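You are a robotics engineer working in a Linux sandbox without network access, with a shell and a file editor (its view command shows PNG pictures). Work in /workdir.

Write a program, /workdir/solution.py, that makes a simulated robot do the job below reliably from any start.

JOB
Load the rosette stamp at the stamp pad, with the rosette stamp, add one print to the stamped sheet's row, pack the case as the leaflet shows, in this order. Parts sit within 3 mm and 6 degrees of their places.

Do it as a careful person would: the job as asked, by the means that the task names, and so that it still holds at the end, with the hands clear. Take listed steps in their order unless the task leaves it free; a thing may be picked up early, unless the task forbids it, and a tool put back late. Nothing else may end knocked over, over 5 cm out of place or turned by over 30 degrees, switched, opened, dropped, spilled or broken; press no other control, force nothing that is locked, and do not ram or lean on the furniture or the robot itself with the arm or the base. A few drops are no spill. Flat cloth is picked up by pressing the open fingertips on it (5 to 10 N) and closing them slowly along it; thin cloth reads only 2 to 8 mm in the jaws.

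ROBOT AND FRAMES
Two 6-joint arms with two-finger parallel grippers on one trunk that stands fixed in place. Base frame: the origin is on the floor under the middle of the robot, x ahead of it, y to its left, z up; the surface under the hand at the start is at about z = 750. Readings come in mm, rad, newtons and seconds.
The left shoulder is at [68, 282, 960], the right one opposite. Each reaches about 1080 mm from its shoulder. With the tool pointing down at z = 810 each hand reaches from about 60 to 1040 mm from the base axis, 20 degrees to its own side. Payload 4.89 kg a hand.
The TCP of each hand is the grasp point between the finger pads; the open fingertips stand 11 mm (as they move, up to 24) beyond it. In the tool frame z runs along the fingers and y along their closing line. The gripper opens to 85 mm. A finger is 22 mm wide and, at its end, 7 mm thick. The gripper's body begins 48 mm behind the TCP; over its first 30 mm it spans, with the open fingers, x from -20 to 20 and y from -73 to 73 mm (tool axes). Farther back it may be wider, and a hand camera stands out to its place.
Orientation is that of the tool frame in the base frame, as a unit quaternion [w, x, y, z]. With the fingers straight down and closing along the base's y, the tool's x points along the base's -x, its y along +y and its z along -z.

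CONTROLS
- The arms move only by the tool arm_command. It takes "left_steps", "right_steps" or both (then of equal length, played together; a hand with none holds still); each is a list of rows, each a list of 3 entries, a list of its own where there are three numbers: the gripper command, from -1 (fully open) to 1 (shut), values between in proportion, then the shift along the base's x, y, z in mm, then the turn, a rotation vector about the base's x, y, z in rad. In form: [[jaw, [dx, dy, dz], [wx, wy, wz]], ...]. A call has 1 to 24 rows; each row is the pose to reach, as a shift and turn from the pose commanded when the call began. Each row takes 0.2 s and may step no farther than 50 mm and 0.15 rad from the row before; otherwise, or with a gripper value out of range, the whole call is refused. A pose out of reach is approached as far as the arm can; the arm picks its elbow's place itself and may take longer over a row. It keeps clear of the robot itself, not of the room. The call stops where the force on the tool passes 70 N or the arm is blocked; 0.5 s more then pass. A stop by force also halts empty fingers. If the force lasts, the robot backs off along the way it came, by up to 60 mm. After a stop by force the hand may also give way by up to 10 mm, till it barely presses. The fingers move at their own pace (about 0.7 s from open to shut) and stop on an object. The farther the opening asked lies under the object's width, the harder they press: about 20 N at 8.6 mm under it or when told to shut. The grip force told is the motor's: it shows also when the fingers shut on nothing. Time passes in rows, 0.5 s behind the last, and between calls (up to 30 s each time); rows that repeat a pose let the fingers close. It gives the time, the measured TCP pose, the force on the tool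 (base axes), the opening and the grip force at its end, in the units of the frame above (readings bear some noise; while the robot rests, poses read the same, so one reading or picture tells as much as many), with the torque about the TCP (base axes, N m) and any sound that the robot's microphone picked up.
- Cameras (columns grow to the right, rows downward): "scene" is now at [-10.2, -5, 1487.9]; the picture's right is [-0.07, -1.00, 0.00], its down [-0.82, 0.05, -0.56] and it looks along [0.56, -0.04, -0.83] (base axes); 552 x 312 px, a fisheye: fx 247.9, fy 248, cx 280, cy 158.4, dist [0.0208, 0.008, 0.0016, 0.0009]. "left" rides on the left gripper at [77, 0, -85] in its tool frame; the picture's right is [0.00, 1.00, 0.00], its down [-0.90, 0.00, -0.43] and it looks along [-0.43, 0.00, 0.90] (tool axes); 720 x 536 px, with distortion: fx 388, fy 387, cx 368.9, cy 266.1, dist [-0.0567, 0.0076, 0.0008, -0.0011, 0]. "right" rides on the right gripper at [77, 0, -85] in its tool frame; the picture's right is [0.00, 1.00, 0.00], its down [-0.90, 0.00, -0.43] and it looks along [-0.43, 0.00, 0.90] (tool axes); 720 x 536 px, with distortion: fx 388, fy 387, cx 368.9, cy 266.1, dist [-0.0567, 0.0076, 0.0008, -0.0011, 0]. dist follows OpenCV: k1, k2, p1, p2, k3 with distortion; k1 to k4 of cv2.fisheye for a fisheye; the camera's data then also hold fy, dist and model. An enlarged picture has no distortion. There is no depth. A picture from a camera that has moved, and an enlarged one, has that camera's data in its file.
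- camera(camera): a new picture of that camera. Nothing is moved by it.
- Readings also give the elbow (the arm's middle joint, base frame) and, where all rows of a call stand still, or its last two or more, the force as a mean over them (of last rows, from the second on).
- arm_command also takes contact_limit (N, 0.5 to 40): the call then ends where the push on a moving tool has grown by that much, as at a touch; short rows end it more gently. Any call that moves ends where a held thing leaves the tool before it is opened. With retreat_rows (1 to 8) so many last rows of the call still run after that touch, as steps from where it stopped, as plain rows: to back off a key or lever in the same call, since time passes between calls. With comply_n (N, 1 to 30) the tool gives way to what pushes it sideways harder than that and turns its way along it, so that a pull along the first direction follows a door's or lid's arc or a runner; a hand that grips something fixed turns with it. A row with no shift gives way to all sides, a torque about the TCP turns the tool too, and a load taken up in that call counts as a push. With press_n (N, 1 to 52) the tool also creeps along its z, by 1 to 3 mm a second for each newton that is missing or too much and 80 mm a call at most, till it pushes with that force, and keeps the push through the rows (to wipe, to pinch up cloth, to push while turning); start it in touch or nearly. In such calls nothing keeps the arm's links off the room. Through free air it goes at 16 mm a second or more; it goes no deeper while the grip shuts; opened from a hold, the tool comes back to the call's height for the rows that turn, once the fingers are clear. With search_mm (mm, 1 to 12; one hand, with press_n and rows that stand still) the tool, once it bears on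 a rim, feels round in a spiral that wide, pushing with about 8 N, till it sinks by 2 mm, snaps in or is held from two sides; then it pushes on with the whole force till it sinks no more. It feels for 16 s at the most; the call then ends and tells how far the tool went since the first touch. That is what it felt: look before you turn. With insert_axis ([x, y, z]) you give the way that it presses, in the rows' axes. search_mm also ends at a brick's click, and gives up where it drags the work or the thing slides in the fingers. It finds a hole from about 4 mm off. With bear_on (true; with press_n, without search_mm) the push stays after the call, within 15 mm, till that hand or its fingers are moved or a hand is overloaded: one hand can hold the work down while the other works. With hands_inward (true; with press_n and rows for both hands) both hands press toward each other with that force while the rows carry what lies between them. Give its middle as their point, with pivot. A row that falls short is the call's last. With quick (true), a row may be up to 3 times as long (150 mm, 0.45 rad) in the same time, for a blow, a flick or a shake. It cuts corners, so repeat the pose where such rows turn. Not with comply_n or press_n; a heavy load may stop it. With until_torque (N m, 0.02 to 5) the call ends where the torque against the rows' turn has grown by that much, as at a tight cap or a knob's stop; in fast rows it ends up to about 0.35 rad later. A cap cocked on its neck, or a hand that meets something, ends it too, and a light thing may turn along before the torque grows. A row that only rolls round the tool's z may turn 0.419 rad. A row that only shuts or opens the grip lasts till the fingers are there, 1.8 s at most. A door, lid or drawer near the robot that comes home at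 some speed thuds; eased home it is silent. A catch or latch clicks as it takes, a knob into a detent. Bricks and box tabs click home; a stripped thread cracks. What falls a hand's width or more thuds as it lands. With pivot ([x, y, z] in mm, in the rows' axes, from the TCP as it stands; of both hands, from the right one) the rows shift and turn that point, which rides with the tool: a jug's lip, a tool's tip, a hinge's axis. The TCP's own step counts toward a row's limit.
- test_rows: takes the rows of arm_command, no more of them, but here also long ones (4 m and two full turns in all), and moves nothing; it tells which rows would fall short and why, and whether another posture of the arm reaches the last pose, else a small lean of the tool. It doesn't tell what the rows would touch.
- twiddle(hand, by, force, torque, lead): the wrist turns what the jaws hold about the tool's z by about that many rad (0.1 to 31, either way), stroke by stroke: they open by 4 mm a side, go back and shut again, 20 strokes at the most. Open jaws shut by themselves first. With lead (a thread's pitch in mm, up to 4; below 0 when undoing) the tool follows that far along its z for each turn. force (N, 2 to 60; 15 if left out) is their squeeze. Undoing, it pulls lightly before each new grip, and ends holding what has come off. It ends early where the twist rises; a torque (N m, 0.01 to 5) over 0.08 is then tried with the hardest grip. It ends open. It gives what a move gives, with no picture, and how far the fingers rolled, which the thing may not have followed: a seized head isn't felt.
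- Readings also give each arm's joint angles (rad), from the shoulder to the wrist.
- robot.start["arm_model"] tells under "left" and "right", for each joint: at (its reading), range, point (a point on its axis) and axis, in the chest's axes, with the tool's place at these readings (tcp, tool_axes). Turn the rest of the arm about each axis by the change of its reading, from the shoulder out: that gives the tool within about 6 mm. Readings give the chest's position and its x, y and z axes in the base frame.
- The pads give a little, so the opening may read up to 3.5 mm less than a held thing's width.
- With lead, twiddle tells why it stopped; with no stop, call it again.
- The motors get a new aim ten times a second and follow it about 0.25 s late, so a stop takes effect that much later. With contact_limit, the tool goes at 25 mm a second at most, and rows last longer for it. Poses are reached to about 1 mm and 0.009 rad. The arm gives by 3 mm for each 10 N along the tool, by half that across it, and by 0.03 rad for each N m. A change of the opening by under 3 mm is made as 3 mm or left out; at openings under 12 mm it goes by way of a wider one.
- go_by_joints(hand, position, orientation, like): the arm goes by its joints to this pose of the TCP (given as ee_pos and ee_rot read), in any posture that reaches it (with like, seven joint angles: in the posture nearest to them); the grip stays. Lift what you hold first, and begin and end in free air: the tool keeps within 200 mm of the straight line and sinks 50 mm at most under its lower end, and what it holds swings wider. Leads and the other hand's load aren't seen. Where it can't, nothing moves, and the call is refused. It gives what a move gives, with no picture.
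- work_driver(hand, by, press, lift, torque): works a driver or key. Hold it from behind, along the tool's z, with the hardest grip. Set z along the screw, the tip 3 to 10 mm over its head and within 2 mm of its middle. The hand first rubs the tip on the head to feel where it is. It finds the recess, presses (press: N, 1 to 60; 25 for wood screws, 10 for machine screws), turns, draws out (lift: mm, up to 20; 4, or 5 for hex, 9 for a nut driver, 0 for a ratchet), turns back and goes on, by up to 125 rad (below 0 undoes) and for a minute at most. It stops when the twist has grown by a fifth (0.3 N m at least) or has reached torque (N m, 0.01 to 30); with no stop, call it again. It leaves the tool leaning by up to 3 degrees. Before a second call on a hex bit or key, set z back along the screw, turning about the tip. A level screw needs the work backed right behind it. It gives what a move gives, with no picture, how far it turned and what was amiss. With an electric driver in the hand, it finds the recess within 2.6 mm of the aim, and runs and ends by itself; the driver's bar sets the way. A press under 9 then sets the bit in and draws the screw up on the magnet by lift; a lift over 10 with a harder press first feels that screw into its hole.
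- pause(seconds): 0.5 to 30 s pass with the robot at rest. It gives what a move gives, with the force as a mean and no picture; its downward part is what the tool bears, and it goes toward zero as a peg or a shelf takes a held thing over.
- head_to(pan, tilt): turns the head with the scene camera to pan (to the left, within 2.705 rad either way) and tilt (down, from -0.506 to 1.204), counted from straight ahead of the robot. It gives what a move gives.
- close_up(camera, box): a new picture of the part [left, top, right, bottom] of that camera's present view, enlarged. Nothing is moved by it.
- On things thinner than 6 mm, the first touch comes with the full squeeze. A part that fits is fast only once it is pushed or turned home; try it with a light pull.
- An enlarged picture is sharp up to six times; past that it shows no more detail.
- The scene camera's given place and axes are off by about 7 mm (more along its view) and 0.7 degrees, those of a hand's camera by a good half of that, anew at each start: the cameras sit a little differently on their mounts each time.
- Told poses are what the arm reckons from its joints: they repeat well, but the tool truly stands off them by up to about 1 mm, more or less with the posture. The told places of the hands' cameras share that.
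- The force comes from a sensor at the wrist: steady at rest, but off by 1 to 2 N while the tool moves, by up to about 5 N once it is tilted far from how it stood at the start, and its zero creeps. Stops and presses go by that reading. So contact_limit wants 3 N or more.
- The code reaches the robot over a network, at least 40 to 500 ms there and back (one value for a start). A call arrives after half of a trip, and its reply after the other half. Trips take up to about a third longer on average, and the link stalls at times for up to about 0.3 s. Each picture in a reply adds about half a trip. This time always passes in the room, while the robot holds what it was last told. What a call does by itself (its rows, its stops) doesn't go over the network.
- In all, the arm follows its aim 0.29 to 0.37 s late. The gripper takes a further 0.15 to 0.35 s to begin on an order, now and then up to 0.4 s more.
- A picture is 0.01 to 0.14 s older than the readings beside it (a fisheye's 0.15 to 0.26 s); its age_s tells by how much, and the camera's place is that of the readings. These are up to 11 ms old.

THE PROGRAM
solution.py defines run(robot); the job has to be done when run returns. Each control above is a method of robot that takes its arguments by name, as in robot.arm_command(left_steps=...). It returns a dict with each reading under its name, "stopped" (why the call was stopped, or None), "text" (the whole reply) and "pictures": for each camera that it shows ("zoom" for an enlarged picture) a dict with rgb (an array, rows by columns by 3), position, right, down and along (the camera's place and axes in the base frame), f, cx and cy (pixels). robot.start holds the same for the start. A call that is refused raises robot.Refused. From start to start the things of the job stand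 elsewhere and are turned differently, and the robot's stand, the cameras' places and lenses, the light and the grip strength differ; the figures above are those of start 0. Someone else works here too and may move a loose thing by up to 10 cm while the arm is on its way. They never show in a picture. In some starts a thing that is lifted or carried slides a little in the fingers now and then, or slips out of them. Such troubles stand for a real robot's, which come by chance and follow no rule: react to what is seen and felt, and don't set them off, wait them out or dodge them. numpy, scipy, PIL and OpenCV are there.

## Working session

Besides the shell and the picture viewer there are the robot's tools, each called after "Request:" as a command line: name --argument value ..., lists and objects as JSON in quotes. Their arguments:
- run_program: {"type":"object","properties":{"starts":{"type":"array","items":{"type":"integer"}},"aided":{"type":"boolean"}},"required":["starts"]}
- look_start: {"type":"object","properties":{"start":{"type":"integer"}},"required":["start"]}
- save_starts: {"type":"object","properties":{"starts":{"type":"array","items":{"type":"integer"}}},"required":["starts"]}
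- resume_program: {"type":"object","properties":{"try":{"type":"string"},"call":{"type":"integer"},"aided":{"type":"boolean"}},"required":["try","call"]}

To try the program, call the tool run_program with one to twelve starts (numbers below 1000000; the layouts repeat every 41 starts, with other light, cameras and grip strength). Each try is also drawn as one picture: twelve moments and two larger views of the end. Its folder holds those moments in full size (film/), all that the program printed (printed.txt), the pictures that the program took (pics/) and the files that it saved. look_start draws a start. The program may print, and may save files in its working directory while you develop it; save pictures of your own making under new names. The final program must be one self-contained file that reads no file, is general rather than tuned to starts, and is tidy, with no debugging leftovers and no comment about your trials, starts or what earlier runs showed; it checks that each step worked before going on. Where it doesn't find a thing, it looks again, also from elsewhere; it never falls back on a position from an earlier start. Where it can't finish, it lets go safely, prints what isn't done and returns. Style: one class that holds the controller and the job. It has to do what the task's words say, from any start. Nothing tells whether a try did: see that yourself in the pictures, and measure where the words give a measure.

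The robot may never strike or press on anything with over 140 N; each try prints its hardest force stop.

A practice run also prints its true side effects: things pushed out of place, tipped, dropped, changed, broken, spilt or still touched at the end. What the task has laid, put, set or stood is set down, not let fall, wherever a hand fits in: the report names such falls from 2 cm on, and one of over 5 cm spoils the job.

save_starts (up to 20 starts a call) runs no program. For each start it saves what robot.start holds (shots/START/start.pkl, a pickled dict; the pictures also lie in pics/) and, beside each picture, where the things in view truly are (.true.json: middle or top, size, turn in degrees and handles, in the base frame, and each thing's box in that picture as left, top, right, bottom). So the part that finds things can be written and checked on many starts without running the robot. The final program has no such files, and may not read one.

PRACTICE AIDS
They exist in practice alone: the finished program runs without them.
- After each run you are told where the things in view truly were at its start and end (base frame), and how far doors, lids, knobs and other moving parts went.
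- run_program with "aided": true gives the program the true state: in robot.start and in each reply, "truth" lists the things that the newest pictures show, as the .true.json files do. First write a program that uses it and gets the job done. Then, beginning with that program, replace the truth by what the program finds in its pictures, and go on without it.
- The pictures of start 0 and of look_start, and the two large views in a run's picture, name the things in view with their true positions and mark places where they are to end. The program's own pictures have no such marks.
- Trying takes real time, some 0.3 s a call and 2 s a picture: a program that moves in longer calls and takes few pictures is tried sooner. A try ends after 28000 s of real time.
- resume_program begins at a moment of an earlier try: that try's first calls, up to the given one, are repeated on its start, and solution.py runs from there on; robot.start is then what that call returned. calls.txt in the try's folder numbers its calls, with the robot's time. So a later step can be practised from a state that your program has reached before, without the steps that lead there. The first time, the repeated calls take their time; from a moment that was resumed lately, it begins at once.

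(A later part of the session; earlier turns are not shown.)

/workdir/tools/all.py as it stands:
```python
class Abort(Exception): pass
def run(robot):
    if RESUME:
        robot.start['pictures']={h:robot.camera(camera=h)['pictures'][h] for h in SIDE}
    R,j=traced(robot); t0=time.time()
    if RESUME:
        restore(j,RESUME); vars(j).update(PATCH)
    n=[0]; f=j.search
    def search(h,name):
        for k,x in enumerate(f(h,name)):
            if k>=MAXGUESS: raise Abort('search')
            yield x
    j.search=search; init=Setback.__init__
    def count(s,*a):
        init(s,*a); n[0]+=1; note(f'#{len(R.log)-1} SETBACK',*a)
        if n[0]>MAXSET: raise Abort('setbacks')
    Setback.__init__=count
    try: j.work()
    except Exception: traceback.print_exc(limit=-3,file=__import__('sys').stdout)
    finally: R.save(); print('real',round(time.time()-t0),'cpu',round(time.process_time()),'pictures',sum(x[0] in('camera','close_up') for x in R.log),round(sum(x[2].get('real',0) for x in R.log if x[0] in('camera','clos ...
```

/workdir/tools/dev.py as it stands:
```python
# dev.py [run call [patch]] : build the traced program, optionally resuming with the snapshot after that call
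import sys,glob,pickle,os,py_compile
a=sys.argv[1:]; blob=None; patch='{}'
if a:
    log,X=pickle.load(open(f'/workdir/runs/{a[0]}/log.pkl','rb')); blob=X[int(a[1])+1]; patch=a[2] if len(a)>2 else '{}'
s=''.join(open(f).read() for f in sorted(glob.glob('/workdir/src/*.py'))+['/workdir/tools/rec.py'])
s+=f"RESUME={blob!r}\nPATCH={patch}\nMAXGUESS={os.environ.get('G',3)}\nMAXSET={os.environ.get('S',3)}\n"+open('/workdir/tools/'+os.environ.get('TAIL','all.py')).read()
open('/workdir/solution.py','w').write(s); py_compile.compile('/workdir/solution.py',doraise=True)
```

```bash
cd /workdir; S=12 G=12 python3 tools/dev.py
```

```text
(no output)
```

Request:
run_program --starts '[10,11,12,13,14,15,16,17,18,19,20,25]' --aided true

```text
start 10: the program ran to its end; ended at 588 s after 291 calls; force stops 0; side effects: none; picture: runs/022_start10/film.png
truly, at the start (base frame, mm): rosette stamp middle [854.0, 97.0, 763.0], turned -129.0 degrees; stamp pad middle [834.0, 232.0, 757.0], turned -91.0 degrees; stamped sheet middle [722.0, -41.0, 750.0], its own corners [[574.0, 65.0, 750.0], [573.0, -145.0, 750.0], [870.0, -146.0, 750.0], [871.0, 64.0, 750.0]], 100% lying open; stamp case middle [517.0, -308.0, 756.0], turned -101.0 degrees; stamp pad lid middle [833.0, 232.0, 758.0], turned -91.0 degrees; star stamp middle [747.0, 91.0, 763.0], turned -51.0 degrees; heart stamp middle [827.0, -208.0, 767.0], turned -61.0 degrees; sun stamp middle [824.0, -254.0, 767.0], turned -97.0 degrees; moon stamp middle [827.0, -296.0, 767.0], turned -68.0 degrees; flower stamp middle [784.0, -210.0, 767.0], turned -61.0 degrees; arrow stamp middle [781.0, -296.0, 767.0], turned -78.0 degrees; clear hood middle [666.0, -309.0, 778.0], turned -99.0 degrees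; drop stamp middle [784.0, -340.0, 767.0], turned -112.0 degrees; invoice middle [655.0, -525.0, 750.0], its own corners [[546.0, -457.0, 750.0], [554.0, -605.0, 750.0], [764.0, -594.0, 750.0], [756.0, -446.0, 750.0]], 100% lying open; tick stamp middle [827.0, -342.0, 767.0], turned -91.0 degrees; leaf stamp middle [779.0, -258.0, 767.0], turned -64.0 degrees
truly, at the end (base frame, mm): rosette stamp middle [536.0, -318.0, 769.0], turned -101.0 degrees; stamp pad middle [530.0, -242.0, 763.0], turned -100.0 degrees; stamped sheet middle [722.0, -41.0, 750.0], its own corners [[574.0, 65.0, 750.0], [573.0, -145.0, 750.0], [870.0, -146.0, 750.0], [871.0, 64.0, 750.0]], 100% lying open; stamp case middle [517.0, -308.0, 756.0], turned -101.0 degrees; stamp pad lid middle [529.0, -241.0, 764.0], turned -101.0 degrees; star stamp middle [530.0, -350.0, 769.0], turned -100.0 degrees; heart stamp middle [524.0, -382.0, 769.0], turned -101.0 degrees; sun stamp middle [518.0, -414.0, 769.0], turned -161.0 degrees; moon stamp middle [497.0, -311.0, 769.0], turned -100.0 degrees; flower stamp middle [491.0, -343.0, 769.0], turned -100.0 degrees; arrow stamp middle [484.0, -375.0, 769.0], turned -100.0 degrees; clear hood middle [517.0, -308.0, 784.0], turned -100.0 degrees; rocker blotter middle [580.0, -715.0, 778.0], turned -84.0 degrees; phrase stamp middle [680.0, -685.0, 794.0], turned -95.0 degrees
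truly, parts that move: red ink pad lid turns from 0 (shut) to 125 (open) degrees: -0 at the start, -0 to -0 on the way, -0 at the end; phrase stamp wheel turns from 0 (shut) to 270 (open) degrees: 0 at the start, 0 to 0 on the way, 0 at the end; pre-inked stamp top slides from 0 (shut) to 8 (open) mm: -0 at the start, -0 to -0 on the way, -0 at the end; blue ink pad lid turns from 0 (shut) to 125 (open) degrees: -0 at the start, -0 to -0 on the way, -0 at the end
The print is made and the case is packed.
real 1250 cpu 62 pictures 101 183

start 11: the program ran to its end; ended at 654 s after 286 calls; force stops 0; side effects: none; picture: runs/022_start11/film.png
truly, at the start (base frame, mm): rosette stamp middle [910.0, 147.0, 763.0], turned -136.0 degrees; stamp pad middle [908.0, 247.0, 757.0], turned -58.0 degrees; stamped sheet middle [822.0, 9.0, 750.0], its own corners [[674.0, 115.0, 750.0], [673.0, -95.0, 750.0], [970.0, -96.0, 750.0], [971.0, 114.0, 750.0]], 100% lying open; stamp case middle [616.0, -248.0, 756.0], turned -81.0 degrees; stamp pad lid middle [906.0, 246.0, 758.0], turned -58.0 degrees; star stamp middle [751.0, 146.0, 763.0], turned -153.0 degrees; heart stamp middle [927.0, -158.0, 767.0], turned -61.0 degrees; sun stamp middle [924.0, -205.0, 767.0], turned -97.0 degrees; moon stamp middle [927.0, -246.0, 767.0], turned -68.0 degrees; flower stamp middle [884.0, -160.0, 767.0], turned -61.0 degrees; arrow stamp middle [881.0, -247.0, 767.0], turned -78.0 degrees; clear hood middle [769.0, -234.0, 778.0], turned -86.0 degrees; invoice middle [755.0, -475.0, 750.0], its own corners [[646.0, -407.0, 750.0], [654.0, -555.0, 750.0], [864.0, -544.0, 750.0], [856.0, -396.0, 750.0]], 100% lying open; drop stamp middle [884.0, -290.0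, 767.0], turned -112.0 degrees; leaf stamp middle [879.0, -208.0, 767.0], turned -64.0 degrees; picture stamp tray middle [905.0, -225.0, 756.0], turned -90.0 degrees
truly, at the end (base frame, mm): rosette stamp middle [637.0, -251.0, 769.0], turned 99.0 degrees; stamp pad middle [606.0, -182.0, 763.0], turned -81.0 degrees; stamped sheet middle [822.0, 9.0, 750.0], its own corners [[674.0, 115.0, 750.0], [673.0, -95.0, 750.0], [970.0, -96.0, 750.0], [971.0, 114.0, 750.0]], 100% lying open; stamp case middle [616.0, -248.0, 756.0], turned -81.0 degrees; stamp pad lid middle [605.0, -182.0, 764.0], turned -81.0 degrees; star stamp middle [642.0, -284.0, 769.0], turned 134.0 degrees; heart stamp middle [647.0, -316.0, 769.0], turned -82.0 degrees; sun stamp middle [652.0, -349.0, 769.0], turned -142.0 degrees; moon stamp middle [598.0, -257.0, 769.0], turned -80.0 degrees; flower stamp middle [602.0, -289.0, 769.0], turned -154.0 degrees; arrow stamp middle [608.0, -322.0, 769.0], turned -81.0 degrees; clear hood middle [616.0, -249.0, 784.0], turned -81.0 degrees; rocker blotter middle [680.0, -665.0, 778.0], turned -84.0 degrees
truly, parts that move: red ink pad lid turns from 0 (shut) to 125 (open) degrees: -0 at the start, -0 to -0 on the way, -0 at the end; phrase stamp wheel turns from 0 (shut) to 270 (open) degrees: 0 at the start, 0 to 0 on the way, 0 at the end
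The print is made and the case is packed.
real 1333 cpu 60 pictures 99 213

start 12: the program ran to its end; ended at 701 s after 325 calls; force stops 0; side effects: none; picture: runs/022_start12/film.png
truly, at the start (base frame, mm): rosette stamp middle [830.0, 216.0, 763.0], turned -116.0 degrees; stamp pad middle [755.0, 344.0, 757.0], turned -83.0 degrees; stamped sheet middle [722.0, 59.0, 750.0], its own corners [[574.0, 165.0, 750.0], [573.0, -45.0, 750.0], [870.0, -46.0, 750.0], [871.0, 164.0, 750.0]], 100% lying open; stamp case middle [526.0, -214.0, 756.0], turned -91.0 degrees; stamp pad lid middle [754.0, 344.0, 758.0], turned -83.0 degrees; star stamp middle [604.0, 216.0, 763.0], turned -41.0 degrees; heart stamp middle [829.0, -94.0, 767.0], turned -68.0 degrees; sun stamp middle [821.0, -140.0, 767.0], turned -104.0 degrees; moon stamp middle [820.0, -182.0, 767.0], turned -74.0 degrees; flower stamp middle [786.0, -91.0, 767.0], turned -67.0 degrees; arrow stamp middle [774.0, -177.0, 767.0], turned -84.0 degrees; clear hood middle [641.0, -197.0, 778.0], turned -89.0 degrees; leaf stamp middle [776.0, -138.0, 767.0], turned -70.0 degrees; drop stamp middle [772.0, -221.0, 767.0], turned -118.0 degrees; picture stamp tray middle [800.0, -159.0, 756.0], turned -96.0 degrees; tick stamp middle [815.0, -227.0, 767.0], turned -98.0 degrees
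truly, at the end (base frame, mm): rosette stamp middle [545.0, -221.0, 769.0], turned -91.0 degrees; stamp pad middle [527.0, -147.0, 763.0], turned -91.0 degrees; stamped sheet middle [722.0, 59.0, 750.0], its own corners [[574.0, 165.0, 750.0], [573.0, -45.0, 750.0], [870.0, -46.0, 750.0], [871.0, 164.0, 750.0]], 100% lying open; stamp case middle [526.0, -214.0, 756.0], turned -91.0 degrees; stamp pad lid middle [526.0, -147.0, 764.0], turned -91.0 degrees; star stamp middle [545.0, -254.0, 769.0], turned -91.0 degrees; heart stamp middle [544.0, -287.0, 769.0], turned -91.0 degrees; sun stamp middle [543.0, -320.0, 769.0], turned 179.0 degrees; moon stamp middle [506.0, -219.0, 769.0], turned -90.0 degrees; flower stamp middle [505.0, -253.0, 769.0], turned -163.0 degrees; arrow stamp middle [505.0, -285.0, 769.0], turned -92.0 degrees; clear hood middle [526.0, -214.0, 784.0], turned -91.0 degrees; rocker blotter middle [580.0, -615.0, 778.0], turned -84.0 degrees; seal press lever middle [620.0, -863.0, 832.0], turned to -0.0 degrees (shut 0.0, open 31.0); seal press die middle [620.0, -807.0, 770.0], slid to -0.0 (shut 0.0, open 4.0); phrase stamp middle [680.0, -585.0, 794.0], turned -95.0 degrees
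truly, parts that move: red ink pad lid turns from 0 (shut) to 125 (open) degrees: -0 at the start, -0 to -0 on the way, -0 at the end; phrase stamp wheel turns from 0 (shut) to 270 (open) degrees: 0 at the start, 0 to 0 on the way, 0 at the end; pre-inked stamp top slides from 0 (shut) to 8 (open) mm: -0 at the start, -0 to -0 on the way, -0 at the end; blue ink pad lid turns from 0 (shut) to 125 (open) degrees: -0 at the start, -0 to -0 on the way, -0 at the end; seal press lever turns from 0 (shut) to 31 (open) degrees: -0 at the start, -0 to -0 on the way, -0 at the end; seal press die slides from 0 (shut) to 4 (open) mm: -0 at the start, -0 to -0 on the way, -0 at the end
The print is made and the case is packed.
real 1363 cpu 64 pictures 109 209

start 13: the program ran to its end; ended at 603 s after 280 calls; force stops 0; side effects: none; picture: runs/022_start13/film.png
truly, at the start (base frame, mm): rosette stamp middle [857.0, 194.0, 763.0], turned -102.0 degrees; stamp pad middle [796.0, 317.0, 757.0], turned -55.0 degrees; stamped sheet middle [722.0, 59.0, 750.0], its own corners [[574.0, 165.0, 750.0], [573.0, -45.0, 750.0], [870.0, -46.0, 750.0], [871.0, 164.0, 750.0]], 100% lying open; stamp case middle [501.0, -215.0, 756.0], turned -92.0 degrees; stamp pad lid middle [795.0, 316.0, 758.0], turned -55.0 degrees; star stamp middle [710.0, 195.0, 763.0], turned -61.0 degrees; heart stamp middle [813.0, -139.0, 767.0], turned -58.0 degrees; sun stamp middle [813.0, -186.0, 767.0], turned -94.0 degrees; moon stamp middle [818.0, -227.0, 767.0], turned -64.0 degrees; flower stamp middle [770.0, -144.0, 767.0], turned -58.0 degrees; arrow stamp middle [773.0, -230.0, 767.0], turned -74.0 degrees; clear hood middle [645.0, -205.0, 778.0], turned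 -80.0 degrees; drop stamp middle [778.0, -273.0, 767.0], turned -109.0 degrees; invoice middle [655.0, -425.0, 750.0], its own corners [[546.0, -357.0, 750.0], [554.0, -505.0, 750.0], [764.0, -494.0, 750.0], [756.0, -346.0, 750.0]], 100% lying open; tick stamp middle [821.0, -273.0, 767.0], turned -88.0 degrees; leaf stamp middle [768.0, -192.0, 767.0], turned -61.0 degrees
truly, at the end (base frame, mm): rosette stamp middle [521.0, -222.0, 769.0], turned -92.0 degrees; stamp pad middle [504.0, -148.0, 763.0], turned -92.0 degrees; stamped sheet middle [722.0, 59.0, 750.0], its own corners [[574.0, 165.0, 750.0], [573.0, -45.0, 750.0], [870.0, -46.0, 750.0], [871.0, 164.0, 750.0]], 100% lying open; stamp case middle [501.0, -215.0, 756.0], turned -92.0 degrees; stamp pad lid middle [504.0, -147.0, 765.0], turned -92.0 degrees; star stamp middle [519.0, -255.0, 769.0], turned -93.0 degrees; heart stamp middle [519.0, -288.0, 769.0], turned -91.0 degrees; sun stamp middle [516.0, -320.0, 769.0], turned -152.0 degrees; moon stamp middle [482.0, -221.0, 769.0], turned -93.0 degrees; flower stamp middle [480.0, -253.0, 769.0], turned -164.0 degrees; arrow stamp middle [478.0, -285.0, 769.0], turned -94.0 degrees; clear hood middle [502.0, -214.0, 784.0], turned -92.0 degrees; rocker blotter middle [580.0, -615.0, 778.0], turned -84.0 degrees; seal press lever middle [620.0, -863.0, 832.0], turned to -0.0 degrees (shut 0.0, open 31.0); seal press die middle [620.0, -807.0, 770.0], slid to -0.0 (shut 0.0, open 4.0); phrase stamp middle [680.0, -585.0, 794.0], turned -95.0 degrees
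truly, parts that move: red ink pad lid turns from 0 (shut) to 125 (open) degrees: -0 at the start, -0 to -0 on the way, -0 at the end; phrase stamp wheel turns from 0 (shut) to 270 (open) degrees: 0 at the start, 0 to 0 on the way, 0 at the end; pre-inked stamp top slides from 0 (shut) to 8 (open) mm: -0 at the start, -0 to -0 on the way, -0 at the end; blue ink pad lid turns from 0 (shut) to 125 (open) degrees: -0 at the start, -0 to -0 on the way, -0 at the end; seal press lever turns from 0 (shut) to 31 (open) degrees: -0 at the start, -0 to -0 on the way, -0 at the end; seal press die slides from 0 (shut) to 4 (open) mm: -0 at the start, -0 to -0 on the way, -0 at the end
The print is made and the case is packed.
real 1157 cpu 57 pictures 97 187

start 14: the program ran to its end; ended at 612 s after 305 calls; force stops 0; side effects: none; picture: runs/022_start14/film.png
truly, at the start (base frame, mm): rosette stamp middle [861.0, 200.0, 763.0], turned -113.0 degrees; stamp pad middle [808.0, 352.0, 757.0], turned -52.0 degrees; stamped sheet middle [722.0, 59.0, 750.0], its own corners [[574.0, 165.0, 750.0], [573.0, -45.0, 750.0], [870.0, -46.0, 750.0], [871.0, 164.0, 750.0]], 100% lying open; stamp case middle [500.0, -210.0, 756.0], turned -85.0 degrees; stamp pad lid middle [807.0, 351.0, 758.0], turned -52.0 degrees; star stamp middle [798.0, 235.0, 763.0], turned 3.0 degrees; heart stamp middle [827.0, -108.0, 767.0], turned -61.0 degrees; sun stamp middle [824.0, -154.0, 767.0], turned -97.0 degrees; moon stamp middle [827.0, -196.0, 767.0], turned -68.0 degrees; flower stamp middle [784.0, -110.0, 767.0], turned -61.0 degrees; arrow stamp middle [781.0, -196.0, 767.0], turned -78.0 degrees; clear hood middle [660.0, -187.0, 778.0], turned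 -107.0 degrees; leaf stamp middle [779.0, -158.0, 767.0], turned -64.0 degrees; drop stamp middle [784.0, -240.0, 767.0], turned -112.0 degrees; invoice middle [655.0, -425.0, 750.0], its own corners [[546.0, -357.0, 750.0], [554.0, -505.0, 750.0], [764.0, -494.0, 750.0], [756.0, -346.0, 750.0]], 100% lying open; picture stamp tray middle [805.0, -175.0, 756.0], turned -90.0 degrees
truly, at the end (base frame, mm): rosette stamp middle [520.0, -214.0, 769.0], turned -85.0 degrees; stamp pad middle [495.0, -143.0, 763.0], turned -85.0 degrees; stamped sheet middle [722.0, 59.0, 750.0], its own corners [[574.0, 165.0, 750.0], [573.0, -45.0, 750.0], [870.0, -46.0, 750.0], [871.0, 164.0, 750.0]], 100% lying open; stamp case middle [500.0, -210.0, 756.0], turned -85.0 degrees; stamp pad lid middle [494.0, -143.0, 764.0], turned -85.0 degrees; star stamp middle [523.0, -247.0, 769.0], turned -85.0 degrees; heart stamp middle [527.0, -280.0, 769.0], turned -85.0 degrees; sun stamp middle [529.0, -313.0, 769.0], turned -175.0 degrees; moon stamp middle [481.0, -217.0, 769.0], turned -85.0 degrees; flower stamp middle [483.0, -250.0, 769.0], turned -157.0 degrees; arrow stamp middle [486.0, -283.0, 769.0], turned -85.0 degrees; clear hood middle [500.0, -209.0, 784.0], turned -85.0 degrees; rocker blotter middle [580.0, -615.0, 778.0], turned -84.0 degrees; seal press lever middle [620.0, -863.0, 832.0], turned to -0.0 degrees (shut 0.0, open 31.0); seal press die middle [620.0, -807.0, 770.0], slid to -0.0 (shut 0.0, open 4.0); phrase stamp middle [680.0, -585.0, 794.0], turned -95.0 degrees
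truly, parts that move: red ink pad lid turns from 0 (shut) to 125 (open) degrees: -0 at the start, -0 to -0 on the way, -0 at the end; seal press lever turns from 0 (shut) to 31 (open) degrees: -0 at the start, -0 to -0 on the way, -0 at the end; seal press die slides from 0 (shut) to 4 (open) mm: -0 at the start, -0 to -0 on the way, -0 at the end; phrase stamp wheel turns from 0 (shut) to 270 (open) degrees: 0 at the start, 0 to 0 on the way, 0 at the end; pre-inked stamp top slides from 0 (shut) to 8 (open) mm: -0 at the start, -0 to -0 on the way, -0 at the end; blue ink pad lid turns from 0 (shut) to 125 (open) degrees: -0 at the start, -0 to -0 on the way, -0 at the end
Trying again: the fingers met something on their way to the pad.
The print is made and the case is packed.
real 1210 cpu 62 pictures 106 189

start 15: the program ran to its end; ended at 582 s after 293 calls; force stops 0; side effects: none; picture: runs/022_start15/film.png
truly, at the start (base frame, mm): rosette stamp middle [860.0, 106.0, 763.0], turned -120.0 degrees; stamp pad middle [818.0, 196.0, 757.0], turned -40.0 degrees; stamped sheet middle [772.0, -91.0, 750.0], its own corners [[624.0, 15.0, 750.0], [623.0, -195.0, 750.0], [920.0, -196.0, 750.0], [921.0, 14.0, 750.0]], 100% lying open; stamp case middle [559.0, -371.0, 756.0], turned -93.0 degrees; stamp pad lid middle [818.0, 195.0, 758.0], turned -40.0 degrees; star stamp middle [705.0, 76.0, 763.0], turned -122.0 degrees; heart stamp middle [871.0, -247.0, 767.0], turned -58.0 degrees; sun stamp middle [871.0, -294.0, 767.0], turned -93.0 degrees; moon stamp middle [877.0, -335.0, 767.0], turned -64.0 degrees; flower stamp middle [828.0, -252.0, 767.0], turned -57.0 degrees; arrow stamp middle [832.0, -339.0, 767.0], turned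 -74.0 degrees; clear hood middle [695.0, -346.0, 778.0], turned -99.0 degrees; drop stamp middle [837.0, -382.0, 767.0], turned -108.0 degrees; leaf stamp middle [827.0, -300.0, 767.0], turned -60.0 degrees; picture stamp tray middle [854.0, -316.0, 756.0], turned -86.0 degrees; tick stamp middle [881.0, -381.0, 767.0], turned -87.0 degrees
truly, at the end (base frame, mm): rosette stamp middle [579.0, -378.0, 769.0], turned -93.0 degrees; stamp pad middle [563.0, -304.0, 763.0], turned -93.0 degrees; stamped sheet middle [772.0, -91.0, 750.0], its own corners [[624.0, 15.0, 750.0], [623.0, -195.0, 750.0], [920.0, -196.0, 750.0], [921.0, 14.0, 750.0]], 100% lying open; stamp case middle [559.0, -371.0, 756.0], turned -93.0 degrees; stamp pad lid middle [562.0, -304.0, 764.0], turned -93.0 degrees; star stamp middle [577.0, -411.0, 769.0], turned 124.0 degrees; heart stamp middle [576.0, -444.0, 769.0], turned -93.0 degrees; sun stamp middle [574.0, -476.0, 769.0], turned -153.0 degrees; moon stamp middle [539.0, -375.0, 769.0], turned -92.0 degrees; flower stamp middle [537.0, -409.0, 769.0], turned -93.0 degrees; arrow stamp middle [536.0, -442.0, 769.0], turned -94.0 degrees; clear hood middle [560.0, -370.0, 784.0], turned -93.0 degrees; rocker blotter middle [630.0, -765.0, 778.0], turned -84.0 degrees
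truly, parts that move: red ink pad lid turns from 0 (shut) to 125 (open) degrees: -0 at the start, -0 to -0 on the way, -0 at the end; phrase stamp wheel turns from 0 (shut) to 270 (open) degrees: 0 at the start, 0 to 0 on the way, 0 at the end
The print is made and the case is packed.
real 1188 cpu 59 pictures 101 185

start 16: the program ran to its end; ended at 697 s after 360 calls; force stops 0; side effects: none; picture: runs/022_start16/film.png
truly, at the start (base frame, mm): rosette stamp middle [869.0, 103.0, 763.0], turned -138.0 degrees; stamped sheet middle [772.0, -41.0, 750.0], its own corners [[624.0, 65.0, 750.0], [623.0, -145.0, 750.0], [920.0, -146.0, 750.0], [921.0, 64.0, 750.0]], 100% lying open; stamp case middle [586.0, -282.0, 756.0], turned -88.0 degrees; stamp pad lid middle [850.0, 222.0, 758.0], turned -80.0 degrees; star stamp middle [789.0, 102.0, 763.0], turned -132.0 degrees; heart stamp middle [878.0, -218.0, 767.0], turned -62.0 degrees; sun stamp middle [874.0, -264.0, 767.0], turned -98.0 degrees; moon stamp middle [878.0, -306.0, 767.0], turned -68.0 degrees; flower stamp middle [835.0, -219.0, 767.0], turned -61.0 degrees; arrow stamp middle [832.0, -306.0, 767.0], turned -78.0 degrees; clear hood middle [724.0, -298.0, 778.0], turned -88.0 degrees; invoice middle [705.0, -525.0, 750.0], its own corners [[596.0, -457.0, 750.0], [604.0, -605.0, 750.0], [814.0, -594.0, 750.0], [806.0, -446.0, 750.0]], 100% lying open; drop stamp middle [834.0, -349.0, 767.0], turned -112.0 degrees; leaf stamp middle [830.0, -267.0, 767.0], turned -65.0 degrees; tick stamp middle [878.0, -351.0, 767.0], turned -92.0 degrees; picture stamp tray middle [856.0, -285.0, 756.0], turned -90.0 degrees
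truly, at the end (base frame, mm): rosette stamp middle [606.0, -288.0, 769.0], turned 91.0 degrees; stamp pad middle [585.0, -215.0, 763.0], turned -88.0 degrees; stamped sheet middle [772.0, -41.0, 750.0], its own corners [[624.0, 65.0, 750.0], [623.0, -145.0, 750.0], [920.0, -146.0, 750.0], [921.0, 64.0, 750.0]], 100% lying open; stamp case middle [587.0, -282.0, 756.0], turned -88.0 degrees; stamp pad lid middle [584.0, -215.0, 764.0], turned -88.0 degrees; star stamp middle [608.0, -320.0, 769.0], turned -162.0 degrees; heart stamp middle [609.0, -353.0, 769.0], turned -88.0 degrees; sun stamp middle [610.0, -387.0, 769.0], turned -148.0 degrees; moon stamp middle [566.0, -288.0, 769.0], turned -88.0 degrees; flower stamp middle [568.0, -322.0, 769.0], turned -160.0 degrees; arrow stamp middle [569.0, -355.0, 769.0], turned -88.0 degrees; clear hood middle [587.0, -283.0, 784.0], turned -88.0 degrees; rocker blotter middle [630.0, -715.0, 778.0], turned -84.0 degrees
truly, parts that move: red ink pad lid turns from 0 (shut) to 125 (open) degrees: -0 at the start, -0 to -0 on the way, -0 at the end; phrase stamp wheel turns from 0 (shut) to 270 (open) degrees: 0 at the start, 0 to 0 on the way, 0 at the end; pre-inked stamp top slides from 0 (shut) to 8 (open) mm: -0 at the start, -0 to -0 on the way, -0 at the end
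Trying again: the star cannot be made out in the fingers.
Trying again: the moon does not sit right.
The print is made and the case is packed.
real 1515 cpu 72 pictures 116 203

start 17: the program ran to its end; ended at 310 s after 161 calls; force stops 0; side effects: none; picture: runs/022_start17/film.png
truly, at the start (base frame, mm): rosette stamp middle [909.0, 263.0, 763.0], turned -116.0 degrees; stamp pad middle [883.0, 400.0, 757.0], turned -60.0 degrees; stamped sheet middle [822.0, 109.0, 750.0], its own corners [[674.0, 215.0, 750.0], [673.0, 5.0, 750.0], [970.0, 4.0, 750.0], [971.0, 214.0, 750.0]], 100% lying open; stamp case middle [602.0, -152.0, 756.0], turned -79.0 degrees; stamp pad lid middle [882.0, 400.0, 758.0], turned -60.0 degrees; star stamp middle [786.0, 247.0, 763.0], turned -164.0 degrees; sun stamp middle [922.0, -118.0, 767.0], turned -95.0 degrees; moon stamp middle [927.0, -160.0, 767.0], turned -65.0 degrees; flower stamp middle [880.0, -75.0, 767.0], turned -59.0 degrees; arrow stamp middle [881.0, -162.0, 767.0], turned -75.0 degrees; clear hood middle [781.0, -130.0, 778.0], turned -92.0 degrees; rocker blotter middle [680.0, -565.0, 778.0], turned -84.0 degrees; seal press lever middle [720.0, -813.0, 832.0], turned to -0.0 degrees (shut 0.0, open 31.0); seal press die middle [720.0, -757.0, 770.0], slid to -0.0 (shut 0.0, open 4.0); phrase stamp middle [780.0, -535.0, 794.0], turned -95.0 degrees; phrase stamp wheel middle [780.0, -539.0, 762.0], turned to 0.0 degrees (shut 0.0, open 270.0)
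truly, at the end (base frame, mm): rosette stamp middle [956.0, 123.0, 764.0], turned -60.0 degrees; stamp pad middle [596.0, 251.0, 757.0], turned -10.0 degrees; stamped sheet middle [823.0, 107.0, 750.0], its own corners [[678.0, 217.0, 750.0], [671.0, 7.0, 750.0], [967.0, -3.0, 750.0], [975.0, 207.0, 750.0]], 100% lying open; stamp case middle [602.0, -152.0, 756.0], turned -79.0 degrees; stamp pad lid middle [588.0, 142.0, 756.0], turned -11.0 degrees; heart stamp middle [923.0, -72.0, 767.0], turned -59.0 degrees; clear hood middle [781.0, -130.0, 778.0], turned -92.0 degrees
truly, parts that move: seal press lever turns from 0 (shut) to 31 (open) degrees: -0 at the start, -0 to -0 on the way, -0 at the end; seal press die slides from 0 (shut) to 4 (open) mm: -0 at the start, -0 to -0 on the way, -0 at the end; phrase stamp wheel turns from 0 (shut) to 270 (open) degrees: 0 at the start, 0 to 0 on the way, 0 at the end; red ink pad lid turns from 0 (shut) to 125 (open) degrees: -0 at the start, -0 to -0 on the way, -0 at the end
Trying again: the fingers did not close on the pad.
Trying again: the fingers did not close on the pad.
Trying again: the fingers did not close on the pad.
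Trying again: the fingers did not close on the pad.
Stopped: the fingers did not close on the pad.
Not done: pack the pad; pack the lid; pack the rosette; pack the star; find the stamps in the tray; pack the heart; pack the sun; pack the moon; pack the flower; pack the arrow; check the case's contents; pack the hood.
real 645 cpu 23 pictures 49 90

start 18: the program ran to its end; ended at 729 s after 437 calls; force stops 0; side effects: none; picture: runs/022_start18/film.png
truly, at the start (base frame, mm): rosette stamp middle [911.0, 178.0, 763.0], turned -109.0 degrees; stamp pad middle [795.0, 246.0, 757.0], turned -88.0 degrees; stamped sheet middle [772.0, 9.0, 750.0], its own corners [[624.0, 115.0, 750.0], [623.0, -95.0, 750.0], [920.0, -96.0, 750.0], [921.0, 114.0, 750.0]], 100% lying open; stamp case middle [593.0, -261.0, 756.0], turned -91.0 degrees; stamp pad lid middle [794.0, 246.0, 758.0], turned -88.0 degrees; star stamp middle [723.0, 224.0, 763.0], turned -58.0 degrees; heart stamp middle [871.0, -186.0, 767.0], turned -68.0 degrees; sun stamp middle [863.0, -232.0, 767.0], turned -104.0 degrees; moon stamp middle [861.0, -273.0, 767.0], turned -75.0 degrees; flower stamp middle [829.0, -183.0, 767.0], turned -68.0 degrees; arrow stamp middle [815.0, -268.0, 767.0], turned -85.0 degrees; clear hood middle [710.0, -255.0, 778.0], turned -87.0 degrees; drop stamp middle [813.0, -312.0, 767.0], turned -119.0 degrees; leaf stamp middle [818.0, -230.0, 767.0], turned -71.0 degrees; invoice middle [705.0, -475.0, 750.0], its own corners [[596.0, -407.0, 750.0], [604.0, -555.0, 750.0], [814.0, -544.0, 750.0], [806.0, -396.0, 750.0]], 100% lying open; picture stamp tray middle [842.0, -250.0, 756.0], turned -97.0 degrees
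truly, at the end (base frame, mm): rosette stamp middle [1004.0, 186.0, 763.0], turned -82.0 degrees; stamped sheet middle [772.0, 9.0, 750.0], its own corners [[624.0, 115.0, 750.0], [623.0, -95.0, 750.0], [920.0, -96.0, 750.0], [921.0, 114.0, 750.0]], 100% lying open; stamp case middle [593.0, -261.0, 756.0], turned -91.0 degrees; stamp pad lid middle [537.0, 41.0, 756.0], turned -22.0 degrees; star stamp middle [723.0, 224.0, 763.0], turned -58.0 degrees; heart stamp middle [871.0, -186.0, 767.0], turned -68.0 degrees; sun stamp middle [863.0, -232.0, 767.0], turned -104.0 degrees; moon stamp middle [861.0, -273.0, 767.0], turned -75.0 degrees; flower stamp middle [829.0, -183.0, 767.0], turned -68.0 degrees; arrow stamp middle [815.0, -268.0, 767.0], turned -85.0 degrees; clear hood middle [710.0, -255.0, 778.0], turned -87.0 degrees; leaf stamp middle [818.0, -230.0, 767.0], turned -71.0 degrees; drop stamp middle [813.0, -312.0, 767.0], turned -119.0 degrees; picture stamp tray middle [842.0, -250.0, 756.0], turned -97.0 degrees; invoice middle [705.0, -475.0, 750.0], its own corners [[596.0, -407.0, 750.0], [604.0, -555.0, 750.0], [814.0, -544.0, 750.0], [806.0, -396.0, 750.0]], 100% lying open; tick stamp middle [856.0, -319.0, 767.0], turned -98.0 degrees
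truly, parts that move: red ink pad lid turns from 0 (shut) to 125 (open) degrees: -0 at the start, -0 to -0 on the way, -0 at the end
Trying again: the fingers did not close on the rosette.
Trying again: the rosette is nowhere to be seen.
Trying again: the rosette is nowhere to be seen.
Trying again: the rosette is nowhere to be seen.
Trying again: the rosette is nowhere to be seen.
Trying again: the rosette is nowhere to be seen.
Trying again: the rosette is nowhere to be seen.
Trying again: the rosette is nowhere to be seen.
Trying again: the rosette is nowhere to be seen.
Trying again: the rosette is nowhere to be seen.
Trying again: the rosette is nowhere to be seen.
Trying again: the rosette is nowhere to be seen.
Traceback (most recent call last):
  File "solution.py", line 1142, in take
    self.find(self.nearer_hand(name), name)
    ~~~~~~~~~^^^^^^^^^^^^^^^^^^^^^^^^^^^^^^
  File "solution.py", line 893, in find
    raise Setback(f"the {name} is nowhere to be seen")
          ~~~~~~~^^^^^^^^^^^^^^^^^^^^^^^^^^^^^^^^^^^^^
  File "solution.py", line 1414, in count
    if n[0]>MAXSET: raise Abort('setbacks')
                    ^^^^^^^^^^^^^^^^^^^^^^^
<run_path>.Abort: setbacks
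real 1261 cpu 63 pictures 209 257

start 19: the program ran to its end; ended at 594 s after 300 calls; force stops 0; side effects: none; picture: runs/022_start19/film.png
truly, at the start (base frame, mm): rosette stamp middle [790.0, 52.0, 763.0], turned 12.0 degrees; stamp pad middle [827.0, 166.0, 757.0], turned -89.0 degrees; stamped sheet middle [672.0, -90.0, 750.0], its own corners [[524.0, 15.0, 750.0], [523.0, -195.0, 750.0], [820.0, -196.0, 750.0], [821.0, 14.0, 750.0]], 100% lying open; stamp case middle [448.0, -338.0, 756.0], turned -105.0 degrees; stamp pad lid middle [826.0, 166.0, 758.0], turned -89.0 degrees; star stamp middle [564.0, 89.0, 763.0], turned 36.0 degrees; heart stamp middle [771.0, -240.0, 767.0], turned -68.0 degrees; sun stamp middle [763.0, -286.0, 767.0], turned -104.0 degrees; moon stamp middle [762.0, -328.0, 767.0], turned -74.0 degrees; flower stamp middle [729.0, -237.0, 767.0], turned -67.0 degrees; arrow stamp middle [717.0, -323.0, 767.0], turned -84.0 degrees; clear hood middle [613.0, -354.0, 778.0], turned -92.0 degrees; drop stamp middle [714.0, -367.0, 767.0], turned -118.0 degrees; invoice middle [605.0, -575.0, 750.0], its own corners [[496.0, -507.0, 750.0], [504.0, -654.0, 750.0], [714.0, -643.0, 750.0], [706.0, -496.0, 750.0]], 100% lying open; tick stamp middle [758.0, -373.0, 767.0], turned -98.0 degrees; leaf stamp middle [719.0, -285.0, 767.0], turned -71.0 degrees
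truly, at the end (base frame, mm): rosette stamp middle [466.0, -349.0, 769.0], turned -106.0 degrees; stamp pad middle [466.0, -273.0, 763.0], turned -106.0 degrees; stamped sheet middle [672.0, -90.0, 750.0], its own corners [[524.0, 15.0, 750.0], [523.0, -195.0, 750.0], [820.0, -196.0, 750.0], [821.0, 14.0, 750.0]], 100% lying open; stamp case middle [448.0, -338.0, 756.0], turned -105.0 degrees; stamp pad lid middle [465.0, -272.0, 764.0], turned -106.0 degrees; star stamp middle [458.0, -380.0, 769.0], turned -33.0 degrees; heart stamp middle [449.0, -412.0, 769.0], turned -105.0 degrees; sun stamp middle [440.0, -445.0, 769.0], turned -165.0 degrees; moon stamp middle [427.0, -338.0, 769.0], turned -104.0 degrees; flower stamp middle [419.0, -370.0, 769.0], turned -177.0 degrees; arrow stamp middle [410.0, -402.0, 769.0], turned -106.0 degrees; clear hood middle [449.0, -337.0, 784.0], turned -105.0 degrees; rocker blotter middle [530.0, -765.0, 778.0], turned -84.0 degrees; phrase stamp middle [630.0, -735.0, 794.0], turned -95.0 degrees; invoice middle [605.0, -575.0, 750.0], its own corners [[496.0, -507.0, 750.0], [504.0, -654.0, 750.0], [714.0, -643.0, 750.0], [706.0, -496.0, 750.0]], 100% lying open; phrase stamp wheel middle [630.0, -739.0, 762.0], turned to 0.0 degrees (shut 0.0, open 270.0)
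truly, parts that move: red ink pad lid turns from 0 (shut) to 125 (open) degrees: -0 at the start, -0 to -0 on the way, -0 at the end; phrase stamp wheel turns from 0 (shut) to 270 (open) degrees: 0 at the start, 0 to 0 on the way, 0 at the end; pre-inked stamp top slides from 0 (shut) to 8 (open) mm: -0 at the start, -0 to -0 on the way, -0 at the end; blue ink pad lid turns from 0 (shut) to 125 (open) degrees: -0 at the start, -0 to -0 on the way, -0 at the end
Trying again: the pad has been moved.
The print is made and the case is packed.
real 1217 cpu 61 pictures 104 176

start 20: the program ran to its end; ended at 772 s after 387 calls; force stops 0; side effects: none; picture: runs/022_start20/film.png
truly, at the start (base frame, mm): rosette stamp middle [876.0, 44.0, 763.0], turned -129.0 degrees; stamp pad middle [830.0, 191.0, 757.0], turned -65.0 degrees; stamped sheet middle [772.0, -90.0, 750.0], its own corners [[624.0, 15.0, 750.0], [623.0, -195.0, 750.0], [920.0, -196.0, 750.0], [921.0, 14.0, 750.0]], 100% lying open; stamp case middle [615.0, -337.0, 756.0], turned -92.0 degrees; stamp pad lid middle [829.0, 190.0, 758.0], turned -65.0 degrees; star stamp middle [788.0, 97.0, 763.0], turned -26.0 degrees; heart stamp middle [868.0, -278.0, 767.0], turned -60.0 degrees; sun stamp middle [866.0, -325.0, 767.0], turned -96.0 degrees; moon stamp middle [870.0, -366.0, 767.0], turned -67.0 degrees; flower stamp middle [825.0, -281.0, 767.0], turned -60.0 degrees; arrow stamp middle [824.0, -368.0, 767.0], turned -77.0 degrees; clear hood middle [732.0, -332.0, 778.0], turned -91.0 degrees; invoice middle [705.0, -575.0, 750.0], its own corners [[596.0, -507.0, 750.0], [604.0, -654.0, 750.0], [814.0, -643.0, 750.0], [806.0, -496.0, 750.0]], 100% lying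 open; drop stamp middle [828.0, -411.0, 767.0], turned -111.0 degrees; leaf stamp middle [821.0, -329.0, 767.0], turned -63.0 degrees; picture stamp tray middle [847.0, -346.0, 756.0], turned -89.0 degrees
truly, at the end (base frame, mm): rosette stamp middle [635.0, -339.0, 769.0], turned -92.0 degrees; stamp pad middle [619.0, -265.0, 763.0], turned -92.0 degrees; stamped sheet middle [772.0, -90.0, 750.0], its own corners [[624.0, 15.0, 750.0], [623.0, -195.0, 750.0], [920.0, -196.0, 750.0], [921.0, 14.0, 750.0]], 100% lying open; stamp case middle [615.0, -333.0, 756.0], turned -92.0 degrees; stamp pad lid middle [618.0, -264.0, 764.0], turned -92.0 degrees; star stamp middle [634.0, -372.0, 769.0], turned -93.0 degrees; heart stamp middle [633.0, -405.0, 769.0], turned -93.0 degrees; sun stamp middle [631.0, -438.0, 769.0], turned -152.0 degrees; moon stamp middle [595.0, -338.0, 769.0], turned -91.0 degrees; flower stamp middle [594.0, -370.0, 769.0], turned -165.0 degrees; arrow stamp middle [593.0, -404.0, 769.0], turned -92.0 degrees; clear hood middle [615.0, -333.0, 784.0], turned -92.0 degrees; rocker blotter middle [630.0, -765.0, 778.0], turned -84.0 degrees
truly, parts that move: red ink pad lid turns from 0 (shut) to 125 (open) degrees: -0 at the start, -0 to -0 on the way, -0 at the end
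Trying again: the fingers did not close on the lid.
Trying again: the hood does not sit right.
Trying again: the hood cannot be made out in the fingers.
Trying again: the hood does not sit right.
The print is made and the case is packed.
real 1578 cpu 73 pictures 129 227

start 25: the program ran to its end; ended at 609 s after 291 calls; force stops 0; side effects: none; picture: runs/022_start25/film.png
truly, at the start (base frame, mm): rosette stamp middle [888.0, 147.0, 763.0], turned 106.0 degrees; stamp pad middle [773.0, 253.0, 757.0], turned -37.0 degrees; stamped sheet middle [772.0, 9.0, 750.0], its own corners [[624.0, 115.0, 750.0], [623.0, -95.0, 750.0], [920.0, -96.0, 750.0], [921.0, 114.0, 750.0]], 100% lying open; stamp case middle [577.0, -237.0, 756.0], turned -86.0 degrees; stamp pad lid middle [772.0, 252.0, 758.0], turned -37.0 degrees; star stamp middle [722.0, 152.0, 763.0], turned -51.0 degrees; heart stamp middle [874.0, -156.0, 767.0], turned -59.0 degrees; sun stamp middle [873.0, -202.0, 767.0], turned -95.0 degrees; moon stamp middle [878.0, -244.0, 767.0], turned -66.0 degrees; flower stamp middle [832.0, -159.0, 767.0], turned -59.0 degrees; arrow stamp middle [832.0, -246.0, 767.0], turned -76.0 degrees; clear hood middle [710.0, -229.0, 778.0], turned -90.0 degrees; leaf stamp middle [829.0, -207.0, 767.0], turned -62.0 degrees; drop stamp middle [836.0, -289.0, 767.0], turned -110.0 degrees; picture stamp tray middle [855.0, -224.0, 756.0], turned -88.0 degrees; invoice middle [705.0, -475.0, 750.0], its own corners [[596.0, -407.0, 750.0], [604.0, -555.0, 750.0], [814.0, -544.0, 750.0], [806.0, -396.0, 750.0]], 100% lying open
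truly, at the end (base frame, mm): rosette stamp middle [598.0, -241.0, 769.0], turned 94.0 degrees; stamp pad middle [574.0, -168.0, 763.0], turned -86.0 degrees; stamped sheet middle [772.0, 9.0, 750.0], its own corners [[624.0, 115.0, 750.0], [623.0, -95.0, 750.0], [920.0, -96.0, 750.0], [921.0, 114.0, 750.0]], 100% lying open; stamp case middle [577.0, -237.0, 756.0], turned -86.0 degrees; stamp pad lid middle [573.0, -169.0, 764.0], turned -86.0 degrees; star stamp middle [600.0, -274.0, 769.0], turned -85.0 degrees; heart stamp middle [602.0, -307.0, 769.0], turned -86.0 degrees; sun stamp middle [604.0, -340.0, 769.0], turned -146.0 degrees; moon stamp middle [558.0, -243.0, 769.0], turned -86.0 degrees; flower stamp middle [560.0, -276.0, 769.0], turned -159.0 degrees; arrow stamp middle [562.0, -310.0, 769.0], turned -87.0 degrees; clear hood middle [577.0, -236.0, 784.0], turned -86.0 degrees; rocker blotter middle [630.0, -665.0, 778.0], turned -84.0 degrees
truly, parts that move: red ink pad lid turns from 0 (shut) to 125 (open) degrees: -0 at the start, -0 to -0 on the way, -0 at the end; phrase stamp wheel turns from 0 (shut) to 270 (open) degrees: 0 at the start, 0 to 0 on the way, 0 at the end
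Trying again: the fingers did not close on the star.
The print is made and the case is packed.
real 1188 cpu 58 pictures 101 188
```

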